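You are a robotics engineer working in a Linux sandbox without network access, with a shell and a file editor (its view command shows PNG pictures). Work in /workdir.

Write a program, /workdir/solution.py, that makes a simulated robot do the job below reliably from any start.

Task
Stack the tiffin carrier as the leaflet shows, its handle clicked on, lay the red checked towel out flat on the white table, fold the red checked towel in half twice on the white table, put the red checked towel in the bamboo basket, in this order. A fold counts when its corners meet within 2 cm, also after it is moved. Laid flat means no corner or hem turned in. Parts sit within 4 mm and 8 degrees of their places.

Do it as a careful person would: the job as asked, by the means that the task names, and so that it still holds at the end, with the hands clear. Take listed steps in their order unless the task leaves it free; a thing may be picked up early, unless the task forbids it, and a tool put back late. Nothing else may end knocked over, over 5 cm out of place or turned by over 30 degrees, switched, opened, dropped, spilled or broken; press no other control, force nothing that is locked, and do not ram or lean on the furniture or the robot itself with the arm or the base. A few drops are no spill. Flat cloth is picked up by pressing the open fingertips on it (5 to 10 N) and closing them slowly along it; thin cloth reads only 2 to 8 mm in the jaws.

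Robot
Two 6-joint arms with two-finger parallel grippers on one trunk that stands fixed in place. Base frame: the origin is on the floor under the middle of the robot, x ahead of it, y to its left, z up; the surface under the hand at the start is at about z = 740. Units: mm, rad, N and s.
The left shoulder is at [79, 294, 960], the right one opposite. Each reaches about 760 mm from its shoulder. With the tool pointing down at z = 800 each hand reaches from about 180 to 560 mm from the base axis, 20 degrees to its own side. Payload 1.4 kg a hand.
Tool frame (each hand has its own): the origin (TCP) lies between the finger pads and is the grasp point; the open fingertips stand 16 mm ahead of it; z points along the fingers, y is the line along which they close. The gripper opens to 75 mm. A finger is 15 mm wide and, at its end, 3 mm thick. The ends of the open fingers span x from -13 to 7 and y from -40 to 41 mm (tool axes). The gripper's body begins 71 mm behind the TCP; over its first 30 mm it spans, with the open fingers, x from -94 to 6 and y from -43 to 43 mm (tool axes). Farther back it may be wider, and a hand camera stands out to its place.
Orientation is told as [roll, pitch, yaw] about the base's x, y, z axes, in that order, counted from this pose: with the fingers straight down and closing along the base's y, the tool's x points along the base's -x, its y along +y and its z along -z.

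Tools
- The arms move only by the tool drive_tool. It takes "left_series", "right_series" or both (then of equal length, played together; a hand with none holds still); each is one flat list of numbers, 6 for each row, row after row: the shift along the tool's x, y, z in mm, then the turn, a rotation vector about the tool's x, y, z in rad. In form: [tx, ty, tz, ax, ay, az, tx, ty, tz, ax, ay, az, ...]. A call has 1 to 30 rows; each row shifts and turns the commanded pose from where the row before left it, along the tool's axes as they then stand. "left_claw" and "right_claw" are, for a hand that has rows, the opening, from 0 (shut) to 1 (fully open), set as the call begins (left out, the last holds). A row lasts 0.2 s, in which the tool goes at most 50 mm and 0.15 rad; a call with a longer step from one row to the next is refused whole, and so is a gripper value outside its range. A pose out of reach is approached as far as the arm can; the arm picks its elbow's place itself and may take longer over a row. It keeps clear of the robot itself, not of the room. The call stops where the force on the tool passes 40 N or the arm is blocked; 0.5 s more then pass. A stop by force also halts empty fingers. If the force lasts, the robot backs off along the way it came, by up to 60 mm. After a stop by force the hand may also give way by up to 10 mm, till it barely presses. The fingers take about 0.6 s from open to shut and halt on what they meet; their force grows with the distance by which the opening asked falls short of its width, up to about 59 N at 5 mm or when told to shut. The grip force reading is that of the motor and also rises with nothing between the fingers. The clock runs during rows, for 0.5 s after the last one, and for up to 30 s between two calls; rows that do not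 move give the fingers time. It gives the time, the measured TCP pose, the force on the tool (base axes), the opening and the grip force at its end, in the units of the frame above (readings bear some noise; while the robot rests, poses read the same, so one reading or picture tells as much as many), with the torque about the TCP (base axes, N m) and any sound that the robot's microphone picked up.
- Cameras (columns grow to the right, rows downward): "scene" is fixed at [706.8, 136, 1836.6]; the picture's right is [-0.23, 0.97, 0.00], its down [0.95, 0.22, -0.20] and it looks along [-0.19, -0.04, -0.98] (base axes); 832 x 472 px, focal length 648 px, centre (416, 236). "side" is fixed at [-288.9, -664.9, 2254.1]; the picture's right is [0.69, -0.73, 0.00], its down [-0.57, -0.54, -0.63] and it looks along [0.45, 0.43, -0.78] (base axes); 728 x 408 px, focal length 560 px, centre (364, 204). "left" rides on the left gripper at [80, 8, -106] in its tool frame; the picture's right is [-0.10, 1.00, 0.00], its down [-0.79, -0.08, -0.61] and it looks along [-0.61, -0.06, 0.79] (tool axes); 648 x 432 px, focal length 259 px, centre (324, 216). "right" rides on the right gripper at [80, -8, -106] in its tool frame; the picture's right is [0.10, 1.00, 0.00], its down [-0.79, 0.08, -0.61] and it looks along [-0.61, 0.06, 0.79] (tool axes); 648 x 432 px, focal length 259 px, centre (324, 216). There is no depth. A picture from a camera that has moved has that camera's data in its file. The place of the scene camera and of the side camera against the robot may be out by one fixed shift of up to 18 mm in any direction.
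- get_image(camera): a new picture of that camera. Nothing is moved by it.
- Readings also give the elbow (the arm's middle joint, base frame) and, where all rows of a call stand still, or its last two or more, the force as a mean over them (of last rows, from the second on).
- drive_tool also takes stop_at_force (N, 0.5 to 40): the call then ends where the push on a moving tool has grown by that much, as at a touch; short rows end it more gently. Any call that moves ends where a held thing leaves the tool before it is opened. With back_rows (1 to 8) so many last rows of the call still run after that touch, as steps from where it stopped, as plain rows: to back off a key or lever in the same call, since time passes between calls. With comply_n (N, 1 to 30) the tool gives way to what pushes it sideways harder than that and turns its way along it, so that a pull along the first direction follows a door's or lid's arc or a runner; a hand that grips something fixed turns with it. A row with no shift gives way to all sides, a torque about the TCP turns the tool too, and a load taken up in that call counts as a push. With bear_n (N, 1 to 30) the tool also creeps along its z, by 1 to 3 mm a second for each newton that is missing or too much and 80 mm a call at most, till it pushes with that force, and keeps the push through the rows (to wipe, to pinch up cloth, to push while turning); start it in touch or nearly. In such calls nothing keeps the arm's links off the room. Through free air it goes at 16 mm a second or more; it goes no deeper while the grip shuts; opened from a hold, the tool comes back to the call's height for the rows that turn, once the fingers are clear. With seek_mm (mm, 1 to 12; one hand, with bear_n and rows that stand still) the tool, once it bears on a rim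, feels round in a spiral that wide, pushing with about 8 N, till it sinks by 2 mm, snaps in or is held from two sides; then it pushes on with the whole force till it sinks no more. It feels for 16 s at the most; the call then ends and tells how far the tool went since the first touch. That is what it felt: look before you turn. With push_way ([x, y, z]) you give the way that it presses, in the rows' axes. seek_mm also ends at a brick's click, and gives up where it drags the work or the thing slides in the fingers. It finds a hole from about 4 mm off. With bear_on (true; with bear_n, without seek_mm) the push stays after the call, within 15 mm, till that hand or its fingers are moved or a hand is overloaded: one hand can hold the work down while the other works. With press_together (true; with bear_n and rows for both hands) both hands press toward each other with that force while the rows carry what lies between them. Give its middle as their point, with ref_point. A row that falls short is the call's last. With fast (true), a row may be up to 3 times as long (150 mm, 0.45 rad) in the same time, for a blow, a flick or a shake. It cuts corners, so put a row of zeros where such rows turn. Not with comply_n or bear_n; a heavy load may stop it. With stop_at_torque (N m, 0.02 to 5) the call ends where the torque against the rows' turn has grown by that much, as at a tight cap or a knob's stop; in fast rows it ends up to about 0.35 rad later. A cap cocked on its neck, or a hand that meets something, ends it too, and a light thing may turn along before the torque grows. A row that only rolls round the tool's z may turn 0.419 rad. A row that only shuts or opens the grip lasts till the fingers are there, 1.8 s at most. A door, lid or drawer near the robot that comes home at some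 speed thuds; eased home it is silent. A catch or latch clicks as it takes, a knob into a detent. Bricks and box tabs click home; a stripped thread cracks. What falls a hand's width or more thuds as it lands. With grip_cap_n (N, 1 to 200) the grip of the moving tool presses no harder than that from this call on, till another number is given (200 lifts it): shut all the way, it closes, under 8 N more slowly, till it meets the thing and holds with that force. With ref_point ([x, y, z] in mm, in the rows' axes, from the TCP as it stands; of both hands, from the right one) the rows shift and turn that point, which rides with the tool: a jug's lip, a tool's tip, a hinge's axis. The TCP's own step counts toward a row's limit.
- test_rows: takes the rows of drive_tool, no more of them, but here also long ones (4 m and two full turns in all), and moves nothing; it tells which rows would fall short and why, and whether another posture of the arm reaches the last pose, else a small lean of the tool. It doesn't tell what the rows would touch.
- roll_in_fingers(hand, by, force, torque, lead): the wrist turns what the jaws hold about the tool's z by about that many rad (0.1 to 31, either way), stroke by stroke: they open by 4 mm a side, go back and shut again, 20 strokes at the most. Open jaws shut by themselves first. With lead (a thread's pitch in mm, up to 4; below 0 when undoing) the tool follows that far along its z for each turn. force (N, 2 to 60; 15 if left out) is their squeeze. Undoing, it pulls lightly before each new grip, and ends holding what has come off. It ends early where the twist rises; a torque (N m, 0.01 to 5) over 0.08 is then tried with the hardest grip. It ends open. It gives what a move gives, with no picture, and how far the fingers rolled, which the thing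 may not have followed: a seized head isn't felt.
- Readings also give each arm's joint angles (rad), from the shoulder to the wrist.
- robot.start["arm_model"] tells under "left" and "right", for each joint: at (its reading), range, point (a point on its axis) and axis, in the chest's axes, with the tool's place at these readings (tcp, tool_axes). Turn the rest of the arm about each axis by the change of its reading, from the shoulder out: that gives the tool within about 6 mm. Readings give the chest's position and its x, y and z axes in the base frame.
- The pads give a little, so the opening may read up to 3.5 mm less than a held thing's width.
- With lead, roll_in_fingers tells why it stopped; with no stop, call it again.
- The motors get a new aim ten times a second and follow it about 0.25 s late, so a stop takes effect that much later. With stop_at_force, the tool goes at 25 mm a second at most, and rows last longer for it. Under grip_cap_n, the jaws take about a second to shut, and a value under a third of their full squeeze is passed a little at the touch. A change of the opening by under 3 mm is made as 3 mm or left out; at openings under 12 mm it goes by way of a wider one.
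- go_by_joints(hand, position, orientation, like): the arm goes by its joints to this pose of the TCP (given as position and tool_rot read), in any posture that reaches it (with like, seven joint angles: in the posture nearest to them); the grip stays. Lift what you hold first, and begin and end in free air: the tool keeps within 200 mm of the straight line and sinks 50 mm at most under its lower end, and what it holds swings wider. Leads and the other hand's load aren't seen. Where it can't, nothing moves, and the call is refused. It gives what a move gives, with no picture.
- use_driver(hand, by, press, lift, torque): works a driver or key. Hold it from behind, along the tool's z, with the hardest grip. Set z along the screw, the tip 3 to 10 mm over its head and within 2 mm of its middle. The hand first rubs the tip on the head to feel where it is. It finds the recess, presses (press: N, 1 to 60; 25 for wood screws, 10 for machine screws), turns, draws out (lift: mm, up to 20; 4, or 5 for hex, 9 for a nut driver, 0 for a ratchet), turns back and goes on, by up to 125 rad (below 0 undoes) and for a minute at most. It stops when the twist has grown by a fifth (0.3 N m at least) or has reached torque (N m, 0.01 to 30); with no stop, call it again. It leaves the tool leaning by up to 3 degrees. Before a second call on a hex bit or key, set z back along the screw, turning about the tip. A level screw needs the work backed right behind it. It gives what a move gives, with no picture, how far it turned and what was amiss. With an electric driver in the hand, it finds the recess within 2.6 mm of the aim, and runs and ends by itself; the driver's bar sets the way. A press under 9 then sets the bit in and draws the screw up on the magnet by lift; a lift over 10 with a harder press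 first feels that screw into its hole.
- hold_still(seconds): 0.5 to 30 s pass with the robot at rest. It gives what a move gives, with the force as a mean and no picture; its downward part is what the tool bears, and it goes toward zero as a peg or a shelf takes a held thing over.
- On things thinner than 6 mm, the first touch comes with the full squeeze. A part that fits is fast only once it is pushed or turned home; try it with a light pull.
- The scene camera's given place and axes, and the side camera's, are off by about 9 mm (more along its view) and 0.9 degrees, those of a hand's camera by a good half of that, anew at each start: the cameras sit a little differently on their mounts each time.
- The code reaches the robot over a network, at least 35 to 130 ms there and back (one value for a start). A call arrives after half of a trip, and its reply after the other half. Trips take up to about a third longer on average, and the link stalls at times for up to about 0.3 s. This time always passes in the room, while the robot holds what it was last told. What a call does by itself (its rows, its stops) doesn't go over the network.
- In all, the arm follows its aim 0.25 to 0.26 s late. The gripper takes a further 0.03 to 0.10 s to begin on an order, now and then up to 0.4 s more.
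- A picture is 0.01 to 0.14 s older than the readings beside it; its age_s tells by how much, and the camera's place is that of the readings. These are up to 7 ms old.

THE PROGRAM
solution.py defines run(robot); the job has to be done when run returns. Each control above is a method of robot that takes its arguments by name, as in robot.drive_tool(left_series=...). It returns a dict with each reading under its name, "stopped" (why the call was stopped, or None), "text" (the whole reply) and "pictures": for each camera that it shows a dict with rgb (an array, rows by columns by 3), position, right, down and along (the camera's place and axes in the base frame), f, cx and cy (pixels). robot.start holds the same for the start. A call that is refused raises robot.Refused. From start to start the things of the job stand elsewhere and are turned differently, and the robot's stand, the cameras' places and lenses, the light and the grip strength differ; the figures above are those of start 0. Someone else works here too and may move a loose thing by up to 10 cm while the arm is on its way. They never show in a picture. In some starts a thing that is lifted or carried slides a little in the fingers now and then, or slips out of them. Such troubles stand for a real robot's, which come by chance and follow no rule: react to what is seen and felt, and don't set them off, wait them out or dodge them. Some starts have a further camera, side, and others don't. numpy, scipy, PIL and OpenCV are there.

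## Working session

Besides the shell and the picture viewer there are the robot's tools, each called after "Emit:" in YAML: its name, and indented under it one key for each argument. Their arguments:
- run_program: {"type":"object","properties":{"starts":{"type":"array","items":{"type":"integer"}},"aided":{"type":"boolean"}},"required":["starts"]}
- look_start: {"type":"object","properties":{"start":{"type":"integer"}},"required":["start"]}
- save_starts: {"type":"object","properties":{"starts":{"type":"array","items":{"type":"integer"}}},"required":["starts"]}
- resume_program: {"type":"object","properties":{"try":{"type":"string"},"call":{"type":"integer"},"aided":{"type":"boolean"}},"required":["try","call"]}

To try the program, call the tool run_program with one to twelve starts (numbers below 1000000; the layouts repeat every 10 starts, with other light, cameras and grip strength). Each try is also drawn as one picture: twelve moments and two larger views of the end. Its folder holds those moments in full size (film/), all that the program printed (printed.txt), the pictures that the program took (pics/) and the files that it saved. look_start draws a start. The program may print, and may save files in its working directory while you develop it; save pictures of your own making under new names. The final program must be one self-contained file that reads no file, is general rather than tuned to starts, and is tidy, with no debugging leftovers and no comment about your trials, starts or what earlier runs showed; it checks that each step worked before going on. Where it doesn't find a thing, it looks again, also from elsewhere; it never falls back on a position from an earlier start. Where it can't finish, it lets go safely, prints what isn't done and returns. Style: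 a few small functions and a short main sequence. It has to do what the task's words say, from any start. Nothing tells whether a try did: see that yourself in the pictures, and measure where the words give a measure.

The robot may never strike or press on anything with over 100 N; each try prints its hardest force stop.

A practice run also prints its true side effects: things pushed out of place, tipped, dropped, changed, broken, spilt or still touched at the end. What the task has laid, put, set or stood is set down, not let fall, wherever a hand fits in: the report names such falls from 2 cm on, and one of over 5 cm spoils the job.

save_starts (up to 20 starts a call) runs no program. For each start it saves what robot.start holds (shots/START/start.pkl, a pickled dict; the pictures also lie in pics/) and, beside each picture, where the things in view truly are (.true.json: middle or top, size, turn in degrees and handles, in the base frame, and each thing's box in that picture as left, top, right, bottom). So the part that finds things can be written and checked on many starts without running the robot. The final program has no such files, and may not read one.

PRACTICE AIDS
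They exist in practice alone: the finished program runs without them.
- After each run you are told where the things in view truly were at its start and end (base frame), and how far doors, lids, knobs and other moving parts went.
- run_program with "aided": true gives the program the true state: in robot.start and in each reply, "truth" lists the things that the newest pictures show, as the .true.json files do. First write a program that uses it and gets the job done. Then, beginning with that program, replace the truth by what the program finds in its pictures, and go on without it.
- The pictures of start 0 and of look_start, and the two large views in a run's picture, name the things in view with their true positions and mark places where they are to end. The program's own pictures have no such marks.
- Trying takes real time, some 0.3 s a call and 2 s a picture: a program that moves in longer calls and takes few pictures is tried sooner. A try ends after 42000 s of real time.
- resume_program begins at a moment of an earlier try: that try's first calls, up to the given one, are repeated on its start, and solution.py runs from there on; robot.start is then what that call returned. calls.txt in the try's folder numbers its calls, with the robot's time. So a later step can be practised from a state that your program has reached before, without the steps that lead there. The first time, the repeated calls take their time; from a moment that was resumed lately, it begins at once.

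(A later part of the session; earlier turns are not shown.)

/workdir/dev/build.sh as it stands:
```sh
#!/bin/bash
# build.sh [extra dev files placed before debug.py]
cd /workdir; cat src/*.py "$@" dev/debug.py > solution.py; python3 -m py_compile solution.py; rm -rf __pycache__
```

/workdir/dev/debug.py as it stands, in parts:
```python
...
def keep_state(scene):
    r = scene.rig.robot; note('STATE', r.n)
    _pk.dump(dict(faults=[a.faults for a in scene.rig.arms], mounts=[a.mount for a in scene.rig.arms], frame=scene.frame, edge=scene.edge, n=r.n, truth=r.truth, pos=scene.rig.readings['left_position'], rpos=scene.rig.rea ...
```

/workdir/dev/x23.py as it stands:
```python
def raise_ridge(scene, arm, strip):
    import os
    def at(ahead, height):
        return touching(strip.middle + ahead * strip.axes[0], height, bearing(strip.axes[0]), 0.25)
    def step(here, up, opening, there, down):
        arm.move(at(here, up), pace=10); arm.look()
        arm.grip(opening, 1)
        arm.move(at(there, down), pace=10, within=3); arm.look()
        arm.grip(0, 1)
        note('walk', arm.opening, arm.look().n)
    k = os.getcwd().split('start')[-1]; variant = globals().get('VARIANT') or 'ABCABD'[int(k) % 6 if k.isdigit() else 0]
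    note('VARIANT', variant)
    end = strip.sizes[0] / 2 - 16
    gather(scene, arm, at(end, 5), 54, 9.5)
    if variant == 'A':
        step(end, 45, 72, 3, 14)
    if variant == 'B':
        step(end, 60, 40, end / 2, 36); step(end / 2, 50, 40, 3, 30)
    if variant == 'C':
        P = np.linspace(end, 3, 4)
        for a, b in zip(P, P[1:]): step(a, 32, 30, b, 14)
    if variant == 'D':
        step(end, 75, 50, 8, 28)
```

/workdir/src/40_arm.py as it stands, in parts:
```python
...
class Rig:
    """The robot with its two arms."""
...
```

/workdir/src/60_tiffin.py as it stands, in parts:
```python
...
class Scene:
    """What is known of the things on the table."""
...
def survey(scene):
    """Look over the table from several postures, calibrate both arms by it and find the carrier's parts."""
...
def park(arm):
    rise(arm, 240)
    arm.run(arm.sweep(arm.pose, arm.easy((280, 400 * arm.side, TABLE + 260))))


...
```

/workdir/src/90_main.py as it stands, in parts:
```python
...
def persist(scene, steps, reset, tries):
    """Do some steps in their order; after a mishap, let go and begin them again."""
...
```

```bash
cd /workdir; cat > dev/x24.py <<'E'
_loops = [0]
_ft = hem_ends
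def hem_ends(scene, outline):
    _loops[0] += 1
    if _loops[0] > 8: raise RuntimeError('loop budget')
    return _ft(scene, outline)
def run(robot):
    scene = Scene(Rig(robot))
    survey(scene)
    persist(scene, [stack_carrier], survey, tries=6)
    keep_state(scene)
    persist(scene, [lay_flat], lambda scene: None, tries=4)
    persist(scene, [fold_once, fold_again, put_in_basket], lambda scene: None, tries=1)
    for arm in scene.rig.arms: park(arm)
E
dev/build.sh dev/x23.py dev/x24.py
```

```text
(no output)
```

Emit:
run_program:
  starts: [50,51,52,53,55,56,58,59,60,72,74,77]
  aided: true

```text
start 50: the program ran to its end; ended at 612 s after 423 calls; force stops 0; side effects: none; picture: runs/041_start50/film.png
truly, at the start (base frame, mm): tiffin frame middle [387.0, 261.0, 831.0], turned 100.0 degrees; rice tier middle [437.0, -59.0, 766.0], turned -166.0 degrees; rendang tier middle [420.0, 98.0, 766.0], turned 180.0 degrees; green bean tier middle [529.0, 249.0, 766.0], turned -93.0 degrees; tiffin lid middle [610.0, -94.0, 753.0], turned -92.0 degrees; tiffin handle middle [571.0, 60.0, 749.0], turned -96.0 degrees; red checked towel middle [499.0, -306.0, 760.0], its own corners [[603.0, -285.0, 746.0], [523.0, -346.0, 741.0], [386.0, -354.0, 741.0], [516.0, -252.0, 784.0]], 20% lying open; white table top [737.0, 240.0, 740.0], turned -90.0 degrees; towel basket top [535.0, 496.0, 744.0], turned -93.0 degrees; bamboo basket middle [535.0, 496.0, 757.0], turned -93.0 degrees
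truly, at the end (base frame, mm): tiffin frame middle [386.0, 261.0, 831.0], turned 100.0 degrees; rice tier middle [386.0, 261.0, 770.0], turned 100.0 degrees; rendang tier middle [387.0, 260.0, 816.0], turned 100.0 degrees; green bean tier middle [386.0, 261.0, 862.0], turned -80.0 degrees; tiffin lid middle [388.0, 259.0, 895.0], turned -16.0 degrees; tiffin handle middle [386.0, 261.0, 923.0], turned 100.0 degrees; red checked towel middle [436.0, -290.0, 752.0], its own corners [[445.0, -425.0, 780.0], [507.0, -293.0, 745.0], [435.0, -121.0, 744.0], [448.0, -252.0, 741.0]], 27% lying open; white table top [737.0, 240.0, 740.0], turned -90.0 degrees; towel basket top [535.0, 496.0, 744.0], turned -93.0 degrees; bamboo basket middle [535.0, 496.0, 757.0], turned -93.0 degrees
 File "solution.py", line 563, in play
    for first in range(0, max(map(len, rows.values())), 30):
                          ~~~^^^^^^^^^^^^^^^^^^^^^^^^^
ValueError: max() iterable argument is empty

start 51: the program ran to its end; ended at 743 s after 524 calls; force stops 0; side effects: none; picture: runs/041_start51/film.png
truly, at the start (base frame, mm): tiffin frame middle [420.0, 300.0, 831.0], turned -90.0 degrees; rice tier middle [429.0, -43.0, 766.0], turned -1.0 degrees; rendang tier middle [434.0, 124.0, 766.0], turned 140.0 degrees; green bean tier middle [560.0, 300.0, 766.0], turned -90.0 degrees; tiffin lid middle [602.0, -73.0, 753.0], turned -126.0 degrees; tiffin handle middle [563.0, 105.0, 749.0], turned -87.0 degrees; red checked towel middle [536.0, -263.0, 761.0], its own corners [[626.0, -210.0, 749.0], [569.0, -285.0, 741.0], [440.0, -346.0, 741.0], [552.0, -217.0, 772.0]], 20% lying open; white table top [737.0, 290.0, 740.0], turned -90.0 degrees; towel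 basket top [497.0, 543.0, 744.0], turned -96.0 degrees; bamboo basket middle [497.0, 543.0, 757.0], turned -96.0 degrees
truly, at the end (base frame, mm): tiffin frame middle [417.0, 300.0, 831.0], turned -91.0 degrees; rice tier middle [417.0, 299.0, 770.0], turned -91.0 degrees; rendang tier middle [416.0, 299.0, 816.0], turned -91.0 degrees; green bean tier middle [416.0, 299.0, 862.0], turned -90.0 degrees; tiffin lid middle [417.0, 300.0, 895.0], turned -120.0 degrees; tiffin handle middle [417.0, 300.0, 923.0], turned 89.0 degrees; red checked towel middle [431.0, 0.0, 744.0], its own corners [[348.0, -69.0, 748.0], [340.0, -69.0, 744.0], [343.0, -72.0, 743.0], [355.0, -78.0, 741.0]], 26% lying open; white table top [737.0, 290.0, 740.0], turned -90.0 degrees; towel basket top [497.0, 543.0, 744.0], turned -96.0 degrees; bamboo basket middle [497.0, 543.0, 757.0], turned -96.0 degrees
"solution.py", line 575, in play
    raise Trouble(self.readings["stopped"])
<run_path>.Trouble: stopped in row 1 (left hand): the held thing left the tool; the commanded pose is now the measured one

start 52: the program ran to its end; ended at 831 s after 530 calls; force stops 0; side effects: none; picture: runs/041_start52/film.png
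truly, at the start (base frame, mm): tiffin frame middle [428.0, 251.0, 831.0], turned -90.0 degrees; rice tier middle [435.0, -61.0, 766.0], turned -174.0 degrees; rendang tier middle [440.0, 104.0, 766.0], turned 178.0 degrees; green bean tier middle [560.0, 250.0, 766.0], turned -90.0 degrees; tiffin lid middle [587.0, -80.0, 753.0], turned -93.0 degrees; tiffin handle middle [580.0, 66.0, 749.0], turned -93.0 degrees; red checked towel middle [529.0, -257.0, 761.0], its own corners [[620.0, -216.0, 749.0], [563.0, -285.0, 741.0], [431.0, -335.0, 741.0], [567.0, -179.0, 741.0]], 20% lying open; white table top [737.0, 240.0, 740.0], turned -90.0 degrees; towel basket top [486.0, 472.0, 744.0], turned -81.0 degrees; bamboo basket middle [486.0, 472.0, 757.0], turned -81.0 degrees
truly, at the end (base frame, mm): tiffin frame middle [427.0, 251.0, 831.0], turned -90.0 degrees; rice tier middle [427.0, 252.0, 770.0], turned 90.0 degrees; rendang tier middle [426.0, 252.0, 816.0], turned -90.0 degrees; green bean tier middle [428.0, 251.0, 862.0], turned -90.0 degrees; tiffin lid middle [429.0, 253.0, 895.0], turned -80.0 degrees; tiffin handle middle [427.0, 251.0, 923.0], turned -90.0 degrees; red checked towel middle [449.0, -31.0, 758.0], its own corners [[497.0, -143.0, 744.0], [431.0, -116.0, 747.0], [515.0, -87.0, 741.0], [502.0, -130.0, 744.0]], 21% lying open; white table top [737.0, 240.0, 740.0], turned -90.0 degrees; leaflet middle [804.0, 200.0, 873.0], turned -81.0 degrees
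11, in persist
    step(scene)
    ~~~~^^^^^^^
  File "solution.py", line 1861, in put_in_basket
    raise Trouble("the basket is not where it was")
<run_path>.Trouble: the basket is not where it was

start 53: the program ran to its end; ended at 745 s after 533 calls; force stops 0; side effects: none; picture: runs/041_start53/film.png
truly, at the start (base frame, mm): tiffin frame middle [406.0, 300.0, 831.0], turned -87.0 degrees; rice tier middle [465.0, -51.0, 766.0], turned -87.0 degrees; rendang tier middle [434.0, 122.0, 766.0], turned 172.0 degrees; green bean tier middle [560.0, 300.0, 766.0], turned -90.0 degrees; tiffin lid middle [612.0, -50.0, 753.0], turned -156.0 degrees; tiffin handle middle [560.0, 119.0, 749.0], turned -102.0 degrees; red checked towel middle [473.0, -262.0, 759.0], its own corners [[576.0, -227.0, 747.0], [503.0, -283.0, 741.0], [353.0, -303.0, 741.0], [509.0, -189.0, 752.0]], 23% lying open; white table top [737.0, 290.0, 740.0], turned -90.0 degrees; towel basket top [479.0, 548.0, 744.0], turned -77.0 degrees; bamboo basket middle [479.0, 548.0, 757.0], turned -77.0 degrees
truly, at the end (base frame, mm): tiffin frame middle [405.0, 300.0, 831.0], turned -87.0 degrees; rice tier middle [405.0, 301.0, 770.0], turned 93.0 degrees; rendang tier middle [404.0, 301.0, 816.0], turned -87.0 degrees; green bean tier middle [406.0, 301.0, 862.0], turned 93.0 degrees; tiffin lid middle [408.0, 301.0, 895.0], turned -150.0 degrees; tiffin handle middle [405.0, 300.0, 923.0], turned -87.0 degrees; red checked towel middle [441.0, -51.0, 744.0], its own corners [[380.0, 118.0, 741.0], [377.0, 114.0, 743.0], [371.0, -216.0, 742.0], [373.0, -216.0, 741.0]], 48% lying open; white table top [737.0, 290.0, 740.0], turned -90.0 degrees; towel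 basket top [479.0, 548.0, 744.0], turned -77.0 degrees; bamboo basket middle [479.0, 548.0, 757.0], turned -77.0 degrees
 ~~~~~^^^^^^^^^^^^^^^^^^^^^^^^^^^^^^^^^^^^^^^^^^^^^^^^^^^^^^^^^^
  File "solution.py", line 1528, in carry
    raise Trouble("the towel has slipped out")
<run_path>.Trouble: the towel has slipped out

start 55: the program ran to its end; ended at 768 s after 540 calls; force stops 0; side effects: none; picture: runs/041_start55/film.png
truly, at the start (base frame, mm): tiffin frame middle [416.0, 352.0, 831.0], turned -90.0 degrees; rice tier middle [466.0, 29.0, 766.0], turned 1.0 degrees; rendang tier middle [439.0, 195.0, 766.0], turned 175.0 degrees; green bean tier middle [569.0, 353.0, 766.0], turned -97.0 degrees; tiffin lid middle [642.0, 22.0, 753.0], turned 119.0 degrees; tiffin handle middle [580.0, 185.0, 749.0], turned -99.0 degrees; red checked towel middle [466.0, -245.0, 760.0], its own corners [[522.0, -164.0, 751.0], [500.0, -269.0, 741.0], [382.0, -347.0, 741.0], [472.0, -179.0, 741.0]], 20% lying open; white table top [737.0, 340.0, 740.0], turned -90.0 degrees; towel basket top [479.0, 593.0, 744.0], turned -92.0 degrees; bamboo basket middle [479.0, 593.0, 757.0], turned -92.0 degrees
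truly, at the end (base frame, mm): tiffin frame middle [413.0, 352.0, 831.0], turned -90.0 degrees; rice tier middle [413.0, 353.0, 770.0], turned -90.0 degrees; rendang tier middle [412.0, 352.0, 816.0], turned -90.0 degrees; green bean tier middle [413.0, 351.0, 862.0], turned -90.0 degrees; tiffin lid middle [412.0, 352.0, 895.0], turned 83.0 degrees; tiffin handle middle [413.0, 352.0, 923.0], turned 90.0 degrees; red checked towel middle [459.0, -37.0, 746.0], its own corners [[387.0, 112.0, 743.0], [394.0, -189.0, 743.0], [395.0, -192.0, 741.0], [391.0, 110.0, 741.0]], 43% lying open; white table top [737.0, 340.0, 740.0], turned -90.0 degrees; towel basket top [479.0, 593.0, 744.0], turned -92.0 degrees; bamboo basket middle [479.0, 593.0, 757.0], turned -92.0 degrees
 ~~~~~^^^^^^^^^^^^^^^^^^^^^^^^^^^^^^^^^^^^^^^^^^^^^^^^^^^^^^^^^^
  File "solution.py", line 1528, in carry
    raise Trouble("the towel has slipped out")
<run_path>.Trouble: the towel has slipped out

start 56: the program ran to its end; ended at 815 s after 545 calls; force stops 0; side effects: none; picture: runs/041_start56/film.png
truly, at the start (base frame, mm): tiffin frame middle [326.0, 352.0, 831.0], turned -95.0 degrees; rice tier middle [339.0, 7.0, 766.0], turned -149.0 degrees; rendang tier middle [348.0, 190.0, 766.0], turned -176.0 degrees; green bean tier middle [486.0, 340.0, 766.0], turned 1.0 degrees; tiffin lid middle [500.0, 25.0, 753.0], turned -90.0 degrees; tiffin handle middle [475.0, 195.0, 749.0], turned -85.0 degrees; red checked towel middle [387.0, -244.0, 758.0], its own corners [[505.0, -234.0, 748.0], [433.0, -285.0, 741.0], [258.0, -280.0, 741.0], [367.0, -119.0, 741.0]], 27% lying open; white table top [637.0, 340.0, 740.0], turned -90.0 degrees; towel basket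 top [391.0, 596.0, 744.0], turned -109.0 degrees; bamboo basket middle [391.0, 596.0, 757.0], turned -109.0 degrees
truly, at the end (base frame, mm): tiffin frame middle [326.0, 353.0, 831.0], turned -96.0 degrees; rice tier middle [327.0, 353.0, 770.0], turned -96.0 degrees; rendang tier middle [327.0, 352.0, 816.0], turned -96.0 degrees; green bean tier middle [326.0, 352.0, 862.0], turned 84.0 degrees; tiffin lid middle [326.0, 351.0, 895.0], turned -103.0 degrees; tiffin handle middle [326.0, 353.0, 923.0], turned 84.0 degrees; red checked towel middle [368.0, 27.0, 752.0], its own corners [[428.0, -46.0, 755.0], [346.0, -58.0, 754.0], [450.0, 19.0, 741.0], [418.0, 20.0, 761.0]], 19% lying open; white table top [637.0, 340.0, 740.0], turned -90.0 degrees; towel basket top [391.0, 596.0, 744.0], turned -109.0 degrees
11, in persist
    step(scene)
    ~~~~^^^^^^^
  File "solution.py", line 1861, in put_in_basket
    raise Trouble("the basket is not where it was")
<run_path>.Trouble: the basket is not where it was

start 58: the program did not end by itself; ended at 442 s after 282 calls; force stops 0; side effects: tiffin rice on the floor; picture: runs/041_start58/film.png
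truly, at the start (base frame, mm): tiffin frame middle [420.0, 350.0, 831.0], turned -90.0 degrees; rice tier middle [401.0, 11.0, 766.0], turned 113.0 degrees; rendang tier middle [413.0, 201.0, 766.0], turned 175.0 degrees; green bean tier middle [589.0, 351.0, 766.0], turned -97.0 degrees; tiffin lid middle [613.0, -6.0, 753.0], turned 4.0 degrees; tiffin handle middle [576.0, 161.0, 749.0], turned -82.0 degrees; red checked towel middle [498.0, -240.0, 765.0], its own corners [[575.0, -178.0, 751.0], [527.0, -248.0, 741.0], [424.0, -337.0, 741.0], [532.0, -185.0, 766.0]], 18% lying open; white table top [737.0, 340.0, 740.0], turned -90.0 degrees; towel basket top [479.0, 602.0, 744.0], turned -76.0 degrees; bamboo basket middle [479.0, 602.0, 757.0], turned -76.0 degrees
truly, at the end (base frame, mm): tiffin frame middle [377.0, 323.0, 831.0], turned -120.0 degrees; rice tier middle [458.0, 348.0, 26.0], turned -74.0 degrees; rendang tier middle [413.0, 201.0, 766.0], turned 175.0 degrees; green bean tier middle [589.0, 351.0, 766.0], turned -97.0 degrees; tiffin lid middle [613.0, -6.0, 753.0], turned 4.0 degrees; tiffin handle middle [576.0, 161.0, 749.0], turned -82.0 degrees; red checked towel middle [498.0, -240.0, 765.0], its own corners [[575.0, -178.0, 751.0], [527.0, -248.0, 741.0], [424.0, -337.0, 741.0], [532.0, -185.0, 766.0]], 18% lying open; white table top [737.0, 340.0, 740.0], turned -90.0 degrees; towel basket top [479.0, 602.0, 744.0], turned -76.0 degrees

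start 59: the program ran to its end; ended at 860 s after 554 calls; force stops 0; side effects: none; picture: runs/041_start59/film.png
truly, at the start (base frame, mm): tiffin frame middle [420.0, 250.0, 831.0], turned -90.0 degrees; rice tier middle [441.0, -83.0, 766.0], turned 21.0 degrees; rendang tier middle [404.0, 87.0, 766.0], turned 93.0 degrees; green bean tier middle [560.0, 250.0, 766.0], turned -90.0 degrees; tiffin lid middle [610.0, -94.0, 753.0], turned -95.0 degrees; tiffin handle middle [571.0, 71.0, 749.0], turned -92.0 degrees; red checked towel middle [569.0, -303.0, 762.0], its own corners [[670.0, -248.0, 750.0], [600.0, -325.0, 741.0], [478.0, -380.0, 741.0], [575.0, -252.0, 776.0]], 21% lying open; white table top [737.0, 240.0, 740.0], turned -90.0 degrees; towel basket top [465.0, 463.0, 744.0], turned -88.0 degrees; bamboo basket middle [465.0, 463.0, 757.0], turned -88.0 degrees
truly, at the end (base frame, mm): tiffin frame middle [419.0, 251.0, 831.0], turned -88.0 degrees; rice tier middle [419.0, 251.0, 770.0], turned -88.0 degrees; rendang tier middle [419.0, 250.0, 816.0], turned -88.0 degrees; green bean tier middle [419.0, 252.0, 862.0], turned -88.0 degrees; tiffin lid middle [419.0, 252.0, 895.0], turned -77.0 degrees; tiffin handle middle [419.0, 251.0, 923.0], turned -88.0 degrees; red checked towel middle [467.0, 448.0, 756.0], its own corners [[367.0, 460.0, 745.0], [377.0, 445.0, 746.0], [379.0, 486.0, 745.0], [371.0, 447.0, 753.0]], 21% lying open; white table top [737.0, 240.0, 740.0], turned -90.0 degrees; towel basket top [465.0, 463.0, 744.0], turned -88.0 degrees; bamboo basket middle [465.0, 463.0, 757.0], turned -88.0 degrees

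start 60: the program ran to its end; ended at 918 s after 608 calls; force stops 0; side effects: none; picture: runs/041_start60/film.png
truly, at the start (base frame, mm): tiffin frame middle [387.0, 261.0, 831.0], turned 100.0 degrees; rice tier middle [437.0, -59.0, 766.0], turned -166.0 degrees; rendang tier middle [420.0, 98.0, 766.0], turned 180.0 degrees; green bean tier middle [529.0, 249.0, 766.0], turned -93.0 degrees; tiffin lid middle [610.0, -93.0, 753.0], turned -92.0 degrees; tiffin handle middle [571.0, 60.0, 749.0], turned -96.0 degrees; red checked towel middle [499.0, -306.0, 760.0], its own corners [[603.0, -285.0, 746.0], [523.0, -346.0, 741.0], [386.0, -353.0, 741.0], [516.0, -252.0, 784.0]], 20% lying open; white table top [737.0, 240.0, 740.0], turned -90.0 degrees; towel basket top [535.0, 496.0, 744.0], turned -93.0 degrees; bamboo basket middle [535.0, 496.0, 757.0], turned -93.0 degrees
truly, at the end (base frame, mm): tiffin frame middle [385.0, 261.0, 831.0], turned 99.0 degrees; rice tier middle [384.0, 262.0, 770.0], turned 99.0 degrees; rendang tier middle [384.0, 261.0, 816.0], turned -81.0 degrees; green bean tier middle [384.0, 262.0, 862.0], turned -81.0 degrees; tiffin lid middle [383.0, 260.0, 895.0], turned -22.0 degrees; tiffin handle middle [385.0, 261.0, 923.0], turned 99.0 degrees; red checked towel middle [457.0, -25.0, 759.0], its own corners [[502.0, -98.0, 741.0], [477.0, -128.0, 758.0], [526.0, -54.0, 741.0], [518.0, -87.0, 741.0]], 18% lying open; white table top [737.0, 240.0, 740.0], turned -90.0 degrees; towel basket top [535.0, 496.0, 744.0], turned -93.0 degrees; leaflet middle [805.0, 174.0, 873.0], turned -96.0 degrees
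11, in persist
    step(scene)
    ~~~~^^^^^^^
  File "solution.py", line 1861, in put_in_basket
    raise Trouble("the basket is not where it was")
<run_path>.Trouble: the basket is not where it was

start 72: the program ran to its end; ended at 746 s after 520 calls; force stops 0; side effects: none; picture: runs/041_start72/film.png
truly, at the start (base frame, mm): tiffin frame middle [428.0, 251.0, 831.0], turned -90.0 degrees; rice tier middle [435.0, -61.0, 766.0], turned -174.0 degrees; rendang tier middle [440.0, 104.0, 766.0], turned 178.0 degrees; green bean tier middle [560.0, 250.0, 766.0], turned -90.0 degrees; tiffin lid middle [587.0, -80.0, 753.0], turned -93.0 degrees; tiffin handle middle [580.0, 66.0, 749.0], turned -93.0 degrees; red checked towel middle [528.0, -257.0, 761.0], its own corners [[620.0, -216.0, 749.0], [563.0, -285.0, 741.0], [431.0, -335.0, 741.0], [567.0, -179.0, 741.0]], 20% lying open; white table top [737.0, 240.0, 740.0], turned -90.0 degrees; towel basket top [486.0, 472.0, 744.0], turned -81.0 degrees; bamboo basket middle [486.0, 472.0, 757.0], turned -81.0 degrees
truly, at the end (base frame, mm): tiffin frame middle [428.0, 251.0, 831.0], turned -90.0 degrees; rice tier middle [429.0, 252.0, 770.0], turned 90.0 degrees; rendang tier middle [427.0, 252.0, 816.0], turned -90.0 degrees; green bean tier middle [428.0, 252.0, 862.0], turned -90.0 degrees; tiffin lid middle [431.0, 252.0, 895.0], turned -91.0 degrees; tiffin handle middle [428.0, 251.0, 923.0], turned -90.0 degrees; red checked towel middle [431.0, -53.0, 744.0], its own corners [[348.0, -132.0, 743.0], [359.0, -131.0, 741.0], [353.0, -137.0, 748.0], [349.0, -130.0, 745.0]], 26% lying open; white table top [737.0, 240.0, 740.0], turned -90.0 degrees; towel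 basket top [486.0, 472.0, 744.0], turned -81.0 degrees; bamboo basket middle [486.0, 472.0, 757.0], turned -81.0 degrees
"solution.py", line 575, in play
    raise Trouble(self.readings["stopped"])
<run_path>.Trouble: stopped in row 1 (left hand): the held thing left the tool; the commanded pose is now the measured one

start 74: the program ran to its end; ended at 1278 s after 796 calls; force stops 0; side effects: none; picture: runs/041_start74/film.png
truly, at the start (base frame, mm): tiffin frame middle [370.0, 300.0, 831.0], turned -90.0 degrees; rice tier middle [385.0, -10.0, 766.0], turned 180.0 degrees; rendang tier middle [397.0, 132.0, 766.0], turned 3.0 degrees; green bean tier middle [536.0, 322.0, 766.0], turned 177.0 degrees; tiffin lid middle [546.0, -29.0, 753.0], turned 178.0 degrees; tiffin handle middle [515.0, 167.0, 749.0], turned -86.0 degrees; red checked towel middle [442.0, -256.0, 762.0], its own corners [[532.0, -211.0, 754.0], [478.0, -286.0, 741.0], [331.0, -328.0, 741.0], [457.0, -193.0, 746.0]], 20% lying open; white table top [687.0, 290.0, 740.0], turned -90.0 degrees; towel basket top [441.0, 542.0, 744.0], turned -107.0 degrees; bamboo basket middle [441.0, 542.0, 757.0], turned -107.0 degrees
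truly, at the end (base frame, mm): tiffin frame middle [367.0, 300.0, 831.0], turned -89.0 degrees; rice tier middle [366.0, 301.0, 770.0], turned -89.0 degrees; rendang tier middle [366.0, 300.0, 816.0], turned 91.0 degrees; green bean tier middle [366.0, 300.0, 862.0], turned -89.0 degrees; tiffin lid middle [365.0, 302.0, 895.0], turned 146.0 degrees; tiffin handle middle [367.0, 300.0, 923.0], turned -90.0 degrees; red checked towel middle [418.0, 2.0, 756.0], its own corners [[490.0, -80.0, 746.0], [470.0, -29.0, 741.0], [478.0, -45.0, 741.0], [469.0, -60.0, 741.0]], 20% lying open; white table top [687.0, 290.0, 740.0], turned -90.0 degrees; towel basket top [441.0, 542.0, 744.0], turned -107.0 degrees
11, in persist
    step(scene)
    ~~~~^^^^^^^
  File "solution.py", line 1861, in put_in_basket
    raise Trouble("the basket is not where it was")
<run_path>.Trouble: the basket is not where it was

start 77: the program ran to its end; ended at 1239 s after 759 calls; force stops 0; side effects: none; picture: runs/041_start77/film.png
truly, at the start (base frame, mm): tiffin frame middle [398.0, 264.0, 831.0], turned 178.0 degrees; rice tier middle [411.0, -41.0, 766.0], turned -170.0 degrees; rendang tier middle [420.0, 107.0, 766.0], turned -171.0 degrees; green bean tier middle [573.0, 303.0, 766.0], turned -81.0 degrees; tiffin lid middle [587.0, -45.0, 753.0], turned -84.0 degrees; tiffin handle middle [572.0, 103.0, 749.0], turned -108.0 degrees; red checked towel middle [567.0, -236.0, 762.0], its own corners [[655.0, -186.0, 747.0], [591.0, -258.0, 741.0], [456.0, -296.0, 741.0], [591.0, -181.0, 769.0]], 20% lying open; white table top [737.0, 290.0, 740.0], turned -90.0 degrees; towel basket top [452.0, 534.0, 744.0], turned -92.0 degrees; bamboo basket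 middle [452.0, 534.0, 757.0], turned -92.0 degrees
truly, at the end (base frame, mm): tiffin frame middle [399.0, 263.0, 831.0], turned 178.0 degrees; rice tier middle [400.0, 262.0, 770.0], turned 178.0 degrees; rendang tier middle [398.0, 262.0, 816.0], turned 178.0 degrees; green bean tier middle [399.0, 263.0, 862.0], turned -2.0 degrees; tiffin lid middle [402.0, 263.0, 895.0], turned -49.0 degrees; tiffin handle middle [399.0, 263.0, 923.0], turned 178.0 degrees; red checked towel middle [490.0, -210.0, 751.0], its own corners [[533.0, -15.0, 748.0], [430.0, -128.0, 743.0], [440.0, -425.0, 741.0], [414.0, -161.0, 741.0]], 37% lying open; white table top [737.0, 290.0, 740.0], turned -90.0 degrees; towel basket top [452.0, 534.0, 744.0], turned -92.0 degrees; bamboo basket middle [452.0, 534.0, 757.0], turned -92.0 degrees
^^^^^^^^^^^^^^^^
  File "solution.py", line 1969, in hem_ends
    if _loops[0] > 8: raise RuntimeError('loop budget')
                      ^^^^^^^^^^^^^^^^^^^^^^^^^^^^^^^^^
RuntimeError: loop budget
```

```bash
cd /workdir; grep -v "^   \(\.\|look\|cal\)" runs/041_start58/log.txt | grep -v "TRUE \(red\|bamboo\|towel\|green\|rend\|tiffin lid\|tiffin handle\)" | cut -c1-170 | awk '/TRUE/{t[$2]=$0; next} {for(k in t)print t[k]; delete t; print}' | sed 's/  */ /g' | head -c 7000
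```

```text
 TRUE tiffin frame ([420,350,831],-90,0)
 TRUE rice tier ([401,11,766],113,0)
handle stances 1.44 0.25 0.09
survey <410.8 347.7 740.0 | y86.3 p0.0 r0.0> <392.7 8.5 740.0 | y-66.2 p0.0 r0.0> <405.9 198.2 740.0 | y-4.7 p0.0 r0.0> <582.2 347.2 740.0 | y81.9 p0.0 r0.0> <603.7 -9.6 
STEP stack_carrier
take rice tier left <-18.0 -48.8 53.1 | y-14.9 p-8.6 r0.0> <392.7 8.5 740.0 | y-66.2 p0.0 r0.0> <410.8 347.7 744.0 | y86.3 p0.0 r0.0>
seen <391.1 8.5 738.0 | y-66.2 p0.0 r0.0>
 TRUE rice tier ([399,9,826],112,1)
held <-17.5 -48.3 55.2 | y-13.0 p-7.7 r-1.6>
 TRUE rice tier ([317,394,958],-94,2)
held <-17.0 -48.0 54.8 | y-12.8 p-8.4 r-1.8>
frame 0.44 0.47
 TRUE rice tier ([415,349,967],-94,0)
held <-16.6 -47.8 54.1 | y-12.6 p-8.9 r-1.5>
 TRUE tiffin frame ([420,349,832],-90,1)
 TRUE rice tier ([414,344,897],-94,11)
held <-17.2 -47.8 54.9 | y-12.2 p-20.2 r-1.4>
depths [24.0,-0.9]
 TRUE tiffin frame ([420,350,831],-89,0)
 TRUE rice tier ([413,344,911],-94,11)
held <-17.2 -48.0 55.2 | y-12.2 p-20.2 r-1.3>
 TRUE tiffin frame ([420,350,831],-90,0)
 TRUE rice tier ([415,347,897],-94,10)
held <-18.1 -47.8 55.7 | y-12.0 p-31.1 r-1.1>
depths [23.2,-0.1]
 TRUE rice tier ([414,347,912],-94,10)
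held <-18.3 -48.0 55.9 | y-12.5 p-31.1 r-0.6>
 TRUE rice tier ([416,348,900],-95,7)
held <-18.4 -47.7 56.2 | y-11.8 p-39.3 r-0.8>
depths [16.6,0.1]
 TRUE tiffin frame ([420,351,831],-90,0)
 TRUE rice tier ([413,348,914],-95,7)
held <-18.2 -47.7 56.1 | y-12.4 p-39.4 r-0.3>
 TRUE tiffin frame ([421,351,831],-90,0)
 TRUE rice tier ([417,347,898],-93,10)
held <-37.2 -36.4 56.4 | y-33.6 p-53.2 r1.7>
depths [26.4,-0.0]
 TRUE tiffin frame ([420,351,831],-90,0)
 TRUE rice tier ([415,347,911],-93,10)
held <-36.4 -36.6 56.9 | y-35.2 p-50.6 r1.7>
 TRUE tiffin frame ([424,353,831],-95,0)
 TRUE rice tier ([419,346,895],-115,1)
held <-36.7 -36.5 56.7 | y-36.1 p-50.8 r2.4>
depths [14.2,13.4]
 TRUE tiffin frame ([424,357,831],-88,0)
 TRUE rice tier ([446,345,812],-126,1)
TROUBLE the left hand is blocked (stack_carrier put_on lower_onto_seat move settle)
 !! 93 {'stopped': 'stopped in row 3 (left hand): the held thing left the tool; the commanded pose is now the measured one', 'stopped in row 3 (left hand)': 'the held t
 TRUE tiffin frame ([424,363,831],-90,0)
 TRUE rice tier ([431,361,773],-145,4)
 !! 94 {'stopped': "stopped in row 4 (left hand): the force on the tool changed by as much as was asked; the commanded pose now lies on the row's line, as far along as 
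 TRUE tiffin frame ([423,362,831],-89,0)
 TRUE rice tier ([430,360,773],-145,4)
handle stances 1.24 0.22 0.04
survey <262.8 104.9 740.0 | y-55.4 p0.0 r0.0> <424.7 360.1 740.0 | y34.0 p0.0 r0.0> <406.2 199.0 740.0 | y-5.0 p0.0 r0.0> <581.0 348.1 740.0 | y83.0 p0.0 r0.0> <604.0 -9.
STEP stack_carrier
take rice tier left <-18.0 48.8 53.1 | y14.9 p-8.6 r0.0> <424.7 360.1 740.0 | y34.0 p0.0 r0.0> <262.8 104.9 744.0 | y-55.4 p0.0 r0.0>
 TRUE tiffin frame ([415,383,831],-100,0)
 TRUE rice tier ([415,383,770],-157,0)
seen None
TROUBLE the rice tier is not where it was (stack_carrier put_on take)
handle stances 1.33 0.29 0.07
survey <455.4 280.0 740.0 | y-36.1 p0.0 r0.0> <409.9 381.4 740.0 | y22.8 p0.0 r0.0> <406.2 199.1 740.0 | y-5.0 p0.0 r0.0> <581.5 347.2 740.0 | y82.8 p0.0 r0.0> <604.3 -9.
STEP stack_carrier
TROUBLE the rice tier is out of reach (stack_carrier put_on bring_closer)
handle stances 1.52 0.24 0.09
survey <263.3 105.5 740.0 | y-54.3 p0.0 r0.0> <409.8 381.3 740.0 | y22.8 p0.0 r0.0> <406.0 199.2 740.0 | y-4.7 p0.0 r0.0> <581.1 347.3 740.0 | y83.3 p0.0 r0.0> <604.4 -9.
STEP stack_carrier
take rice tier left <-18.0 -48.8 53.1 | y-14.9 p-8.6 r0.0> <409.8 381.3 740.0 | y22.8 p0.0 r0.0> <263.3 105.5 744.0 | y-54.3 p0.0 r0.0>
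 TRUE tiffin frame ([414,393,831],-104,0)
 TRUE rice tier ([414,393,770],-161,0)
seen <407.5 391.6 739.9 | y22.8 p0.0 r0.0>
 TRUE tiffin frame ([410,390,831],-108,0)
 TRUE rice tier ([413,392,828],-163,1)
held <-13.7 -49.5 52.6 | y-9.3 p-8.3 r-0.3>
 TRUE tiffin frame ([377,323,831],-120,0)
 TRUE rice tier ([377,146,963],126,2)
held <-13.8 -49.7 53.0 | y-9.2 p-8.1 r-0.3>
frame 0.15 0.19
 TRUE rice tier ([272,107,965],125,2)
held <-13.8 -49.8 53.1 | y-9.2 p-8.0 r-0.4>
 TRUE rice tier ([270,105,893],126,1)
held <-14.0 -49.8 53.3 | y-9.2 p-7.9 r-0.4>
depths [17.6,17.8]
 TRUE rice tier ([272,105,768],126,1)
held <-13.4 -49.6 52.8 | y-8.9 p-8.2 r-0.4>
seat <2.3 -0.5 -4.4 | y-0.3 p0.1 r-0.1>
 !! 214 {'heard': 'thud'}
 TRUE rice tier ([458,348,26],-74,0)
TROUBLE the rice tier is not in sight (stack_carrier is_seated)
handle stances 1.31 0.23 0.04
survey <372.0 319.4 740.0 | y61.9 p0.0 r0.0> None <405.8 199.7 740.0 | y-4.7 p0.0 r0.0> <580.6 347.7 740.0 | y83.0 p0.0 r0.0> <605.0 -8.6 740.0 | y36.6 p0.0 r0.0> <561.1 
STEP stack_carrier
TROUBLE the rice tier is not in sight (stack_carrier is_seated)
handle stances 1.41 0.17 0.04
```

```bash
cd /workdir; sed -n '148,375p' src/60_tiffin.py
```

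```text
def take(scene, part, plan):
    arm, start, grip, _ = plan
    note('take', part.name, arm.name, grip.pose, start, plan.goal)
    travel(arm, raised(start, 60) @ grip.pose, scene.obstacles(), claw=grip.width + 20, within=3)
    view = arm.look()
    seen = part.confirm([view], start, 0 if isinstance(part, Handle) else 4)
    note('seen', seen)
    if seen is None or norm((seen - start)[:3, 3]) > 14:
        raise Trouble(f"the {part.name} is not where it was")
    scene.sightings.append((view, scene.rims(view)))
    part.pose = start = seen
    arm.move(raised(start, 22) @ grip.pose, pace=15, within=2.5)
    arm.move(start @ grip.pose, pace=10, within=1.5)
    arm.grip(0)
    arm.held, arm.hold = part, grip.pose @ step_pose(step_between(start @ grip.pose, arm.pose) * [1, 0, 1, 0, 1, 0])
    if not max(0.8, grip.width - 5) < arm.opening < grip.width + 4:
        raise Trouble(f"the fingers did not close on the {part.name} properly")
    arm.move(raised(start, 60) @ grip.pose, pace=15, within=4)
    check_hold(arm)


def release(arm, way_out=30 * UP):
    arm.grip(min(arm.opening + 10, 75))
    arm.held = None
    arm.move(shift(way_out) @ arm.pose, pace=12, within=3)


def set_down(arm, pose, way_out=30 * UP):
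    arm.move(raised(pose, 8) @ arm.hold, pace=15, within=2)
    arm.move(raised(pose, -6) @ arm.hold, pace=4)
    release(arm, way_out)


def find_again(scene, arm, part, pose):
    """Look at a part that has just been set down."""
    rise(arm, 110)
    views = []
    for spin in np.array([0.9, 0, -0.9]) * np.sign(arm.angles[5]):
        arm.run(arm.sweep(arm.pose, arm.easy(np.r_[pose[:2, 3], TABLE + 130], spin, least=0.1)))
        views.append(arm.look())
    part.pose = part.find(views)
    note('found again', part.pose)
    if part.pose is None:
        raise Trouble(f"the {part.name} is not where it was set down")


def bring_closer(scene, part):
    """Move a part, with either hand, to where the left hand can take it in comfort."""
    left = scene.rig.left
    centred = shift(-part.pose[:2, 3], -TABLE) @ part.pose
    yaw = bearing(-part.pose[:2, 2] if part.pose[2, 2] < 0.7 else part.pose[:2, 0])
    goals = [standing(place, bearing(place - left.base[:2]) - yaw + extra) @ centred @ inv(part.pose) @ stance
             for place in scene.free_places(part) for extra in (-1, 0, 1) for stance in part.stances()]
    for arm in scene.rig.arms:
        plan = plan_move(scene, arm, part, part.grips(), goals, from_above)
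        if plan:
            if arm is not left:
                park(left)
            take(scene, part, plan)
            travel(arm, raised(plan.goal, 60) @ arm.hold, scene.obstacles(part))
            set_down(arm, plan.goal)
            find_again(scene, arm, part, plan.goal)
            if arm is not left:
                park(arm)
            return
    raise Trouble(f"the {part.name} is out of reach")


def stand_up(scene, handle):
    """Tip the lying handle onto its sockets; it rocks the last few degrees by itself."""
    arm = scene.rig.left
    tipped = shift(0, -7, 0) @ turn("x", 0.05) @ shift(0, 7, SOCKET_REACH)
    goals = [standing(place, yaw) @ tipped for place in scene.free_places(handle) for yaw in np.arange(24) * np.pi / 12]
    plan = plan_move(scene, arm, handle, handle.socket_grips(), goals, from_above)
    if not plan:
        return bring_closer(scene, handle)
    take(scene, handle, plan)
    travel(arm, raised(plan.goal, 60) @ arm.hold, scene.obstacles(handle))
    check_hold(arm)
    set_down(arm, plan.goal, 28 * plan.goal[:3, 1] + 10 * UP)
    return find_again(scene, arm, handle, plan.goal)


# ---------------------------------------------------------------- building up the carrier

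# Offsets to try when a part's first guide catches on its rod: along the line of the rods, across it, and turned.
NUDGES = ((0, 0, 0), (-2.5, 0, 0), (-1.5, 2, 0.02), (-1.5, -2, -0.02), (2, 0, 0), (0, 3, 0), (0, -3, 0), (-2, 3, 0.05), (-2, -3, -0.05))


def over_frame(arm, seat, hold, part):
    """The tool's poses beside the frame, where the camera sees it, above the rods, and on the way down."""
    over = raised(seat, ROD_HEIGHT + 16 - part.seat - part.body[:, 2].min()) @ hold
    aside = (seat - over)[:2, 3] if isinstance(part, Tier) else over[:2, 1] * np.sign(over[0, 1] - over[1, 1])
    beside = shift(115 * unit(aside), 0) @ over
    return [arm.eased(beside), arm.eased(over), raised(over, -10 - 30 * isinstance(part, Tier)), raised(seat, 25) @ hold, seat @ hold]


def check_frame(scene, view):
    """Make sure that the frame has not been moved."""
    if scene.mounted:
        top = scene.mounted[-1]
        seen = top.confirm([view], top.pose)
        note('frame', top.pose, seen)
        there = seen is not None and norm((seen - top.pose)[:3, 3]) < (12 if isinstance(view.arm.held, Lid) else 6)
    else:
        _, score = best_pose(lambda poses: frame_score([view], poses, 0), scene.frame, (4, 4, 0, 0, 0, 0), count=7)
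        _, best = find_frame([view], 0, scene.loose)
        note('frame', score, best)
        there = score > 0.7 * best
    if not there:
        raise Trouble("the frame is not where it was")


def thread(arm, part, seat):
    """Lower a part until both of its guides are on the rods. Gives the seat as it proved to be."""
    entry, caught = ROD_HEIGHT - part.guides[0, 2] - part.seat, 0
    for x, y, yaw in NUDGES:
        aim = seat @ shift(x * caught, y, 0) @ turn("z", yaw * caught)
        check_hold(arm)
        arm.move(arm.eased(raised(aim, entry + 6) @ arm.hold), pace=20, within=0.7)
        arm.move(raised(aim, entry - 18) @ arm.hold, pace=4)
        check_hold(arm)
        depths = TABLE + ROD_HEIGHT - apply(arm.pose @ inv(arm.hold), part.guides)[:, 2]
        note('depths', depths)
        if depths.min() > 5:
            return aim
        caught = caught or np.sign(depths[1] - depths[0])
        arm.move(raised(arm.pose, 24), pace=8)
    raise Trouble(f"the {part.name} does not go onto the rods")


def lower_onto_seat(arm, part, seat):
    for x, y in ((0, 0), (0, 0), (2, 0), (-2, 0), (0, 2), (0, -2)):
        aim = seat @ shift(x, y, 0)
        arm.move(raised(aim, 14) @ arm.hold, pace=10, within=2)
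        arm.move(raised(aim, 5) @ arm.hold, pace=4, within=1)
        arm.move(raised(aim, -6) @ arm.hold, pace=4)
        if isinstance(part, Tier):
            check_hold(arm)
        heights = (apply(inv(seat) @ arm.pose @ inv(arm.hold), part.body) - part.body)[:, 2]
        note('seat', inv(seat) @ arm.pose @ inv(arm.hold))
        if heights.mean() < 2.2 and heights.max() < 5:
            return


def click_on(arm, seat):
    for force in (6, 14, 22, 30):
        arm.press(force)
        if "snap" in arm.rig.heard or (arm.pose @ inv(arm.hold) - seat)[2, 3] < -5:
            break
    arm.press(1)
    if "snap" not in arm.rig.heard:
        raise Trouble("the handle has not clicked on")


def plan_mount(scene, part):
    arm = scene.rig.left
    seats = [raised(scene.frame, part.seat) @ turn("z", yaw) for yaw in part.yaws]
    return plan_move(scene, arm, part, part.grips(), seats, lambda seat, hold: over_frame(arm, seat, hold, part))


def put_on(scene, part):
    arm = scene.rig.left
    for _ in range(3):
        if isinstance(part, Handle) and not part.upright:
            stand_up(scene, part)
    plan = plan_mount(scene, part)
    if not plan:
        bring_closer(scene, part)
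        plan = plan_mount(scene, part)
    if not plan:
        raise Trouble(f"there is no way to put the {part.name} on")
    take(scene, part, plan)
    seat = plan.goal
    if not in_frame(scene, plan.start):
        travel(arm, over_frame(arm, seat, arm.hold, part)[0], scene.obstacles(part))
        check_frame(scene, check_hold(arm))
        arm.move(over_frame(arm, seat, arm.hold, part)[1], pace=25, within=3)
    if not isinstance(part, Lid):
        seat = thread(arm, part, seat)
    if isinstance(part, Handle):
        click_on(arm, seat)
    else:
        lower_onto_seat(arm, part, seat)
    release(arm)
    part.pose = seat


def is_seated(scene, part):
    """Look at the carrier from three sides: is the part in its place, and where is the frame now?"""
    arm, views = scene.rig.left, []
    seat = raised(scene.frame, part.seat)
    away = bearing(seat[:3, 3] - arm.base)
    across = np.clip(wrapped(bearing(seat[:2, 1]) - away, np.pi), -0.9, 0.9)
    rise(arm, 240)
    for spin in across + np.array([0.9, 0, -0.9]) * np.sign(arm.angles[5] - across):
        point = apply(standing(seat[:2, 3], away + spin), [-15, 0, 250])
        arm.run(arm.sweep(arm.pose, arm.easy(point, spin)), claw=75)
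        views.append(arm.look())
    part.pose = part.fit(views, seat, seat, np.array([6, 6, 6, 0.1, 0.1, 0.1]))
    if part.pose is None:
        raise Trouble(f"the {part.name} is not in sight")
    count = scene.stacked + isinstance(part, Tier)
    if isinstance(part, Tier):
        scene.frame, _ = frame_near(views, count, standing(part.pose[:2, 3], bearing(seat[:2, 0])), 0.35)
    else:
        scene.frame, _ = frame_near(views, count, scene.frame, 0.14, 6)
    error = inv(raised(scene.frame, part.seat)) @ part.pose
    note('inspect', scene.frame, error)
    if isinstance(part, Handle):
        return "snap" in scene.rig.heard and norm(error[:3, 3]) < 7
    return norm(error[:2, 3]) < 3.5 and abs(apply(error, part.body) - part.body)[:, 2].max() < 3.5


def stack_carrier(scene):
    """Put the parts on in their order, each one again if it does not sit well."""
    while scene.loose:
        part = scene.loose[0]
        for _ in range(4):
            if (part.pose is None or in_frame(scene, part.pose)) and is_seated(scene, part):
                break
            put_on(scene, part)
        else:
            raise Trouble(f"the {part.name} does not sit in its place")
        scene.mounted.append(scene.loose.pop(0))
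```

```bash
cd /workdir; tail -5 runs/041_start58/log.txt | cut -c1-200; cat runs/041_start58/printed.txt | tail -5; tail -2 runs/041_start58/calls.txt; ls -la --time-style=full-iso runs/041_start58/log.txt runs/041_start5[01]/log.txt runs/041_start7[47]/log.txt| awk '{print $7,$9}'; free -m; cat /sys/fs/cgroup/memory.max /sys/fs/cgroup/memory.events /sys/fs/cgroup/memory.peak 2>/dev/null; dmesg 2>/dev/null | tail -5
```

```text
   cal left [0.3,0.0,-0.3,5.1,-1.3,-1.8] [2.4,1.8,-9.5] [12.0,0.2,-9.6] 8.0s 32222331331013333111333311133222111222210122
   cal right [-0.0,-0.1,0.2,-0.8,-0.3,-0.6] [-2.2,2.2,4.4] [-12.0,-0.2,-3.6] 8.0s 211021000110001100011000010001
   cal left [0.3,0.0,-0.3,5.1,-1.3,-1.8] [2.4,1.8,-9.5] [12.0,0.2,-9.6] 4.4s 32222331331013333111333311133222111222210122
   cal right [-0.0,-0.1,0.2,-0.8,-0.3,-0.6] [-2.2,2.2,4.4] [-12.0,-0.2,-3.6] 4.4s 211021000110001100011000010001
handle stances 1.41 0.17 0.04
281 441.9 s drive_tool
282 441.9 s get_image
20:55:00.860437971 runs/041_start50/log.txt
21:04:28.041616514 runs/041_start51/log.txt
20:45:36.776417354 runs/041_start58/log.txt
21:27:42.674393717 runs/041_start74/log.txt
21:31:40.816114743 runs/041_start77/log.txt
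               total        used        free      shared  buff/cache   available
Mem:            3984         308        3738          13         123        3676
Swap:              0           0           0
```

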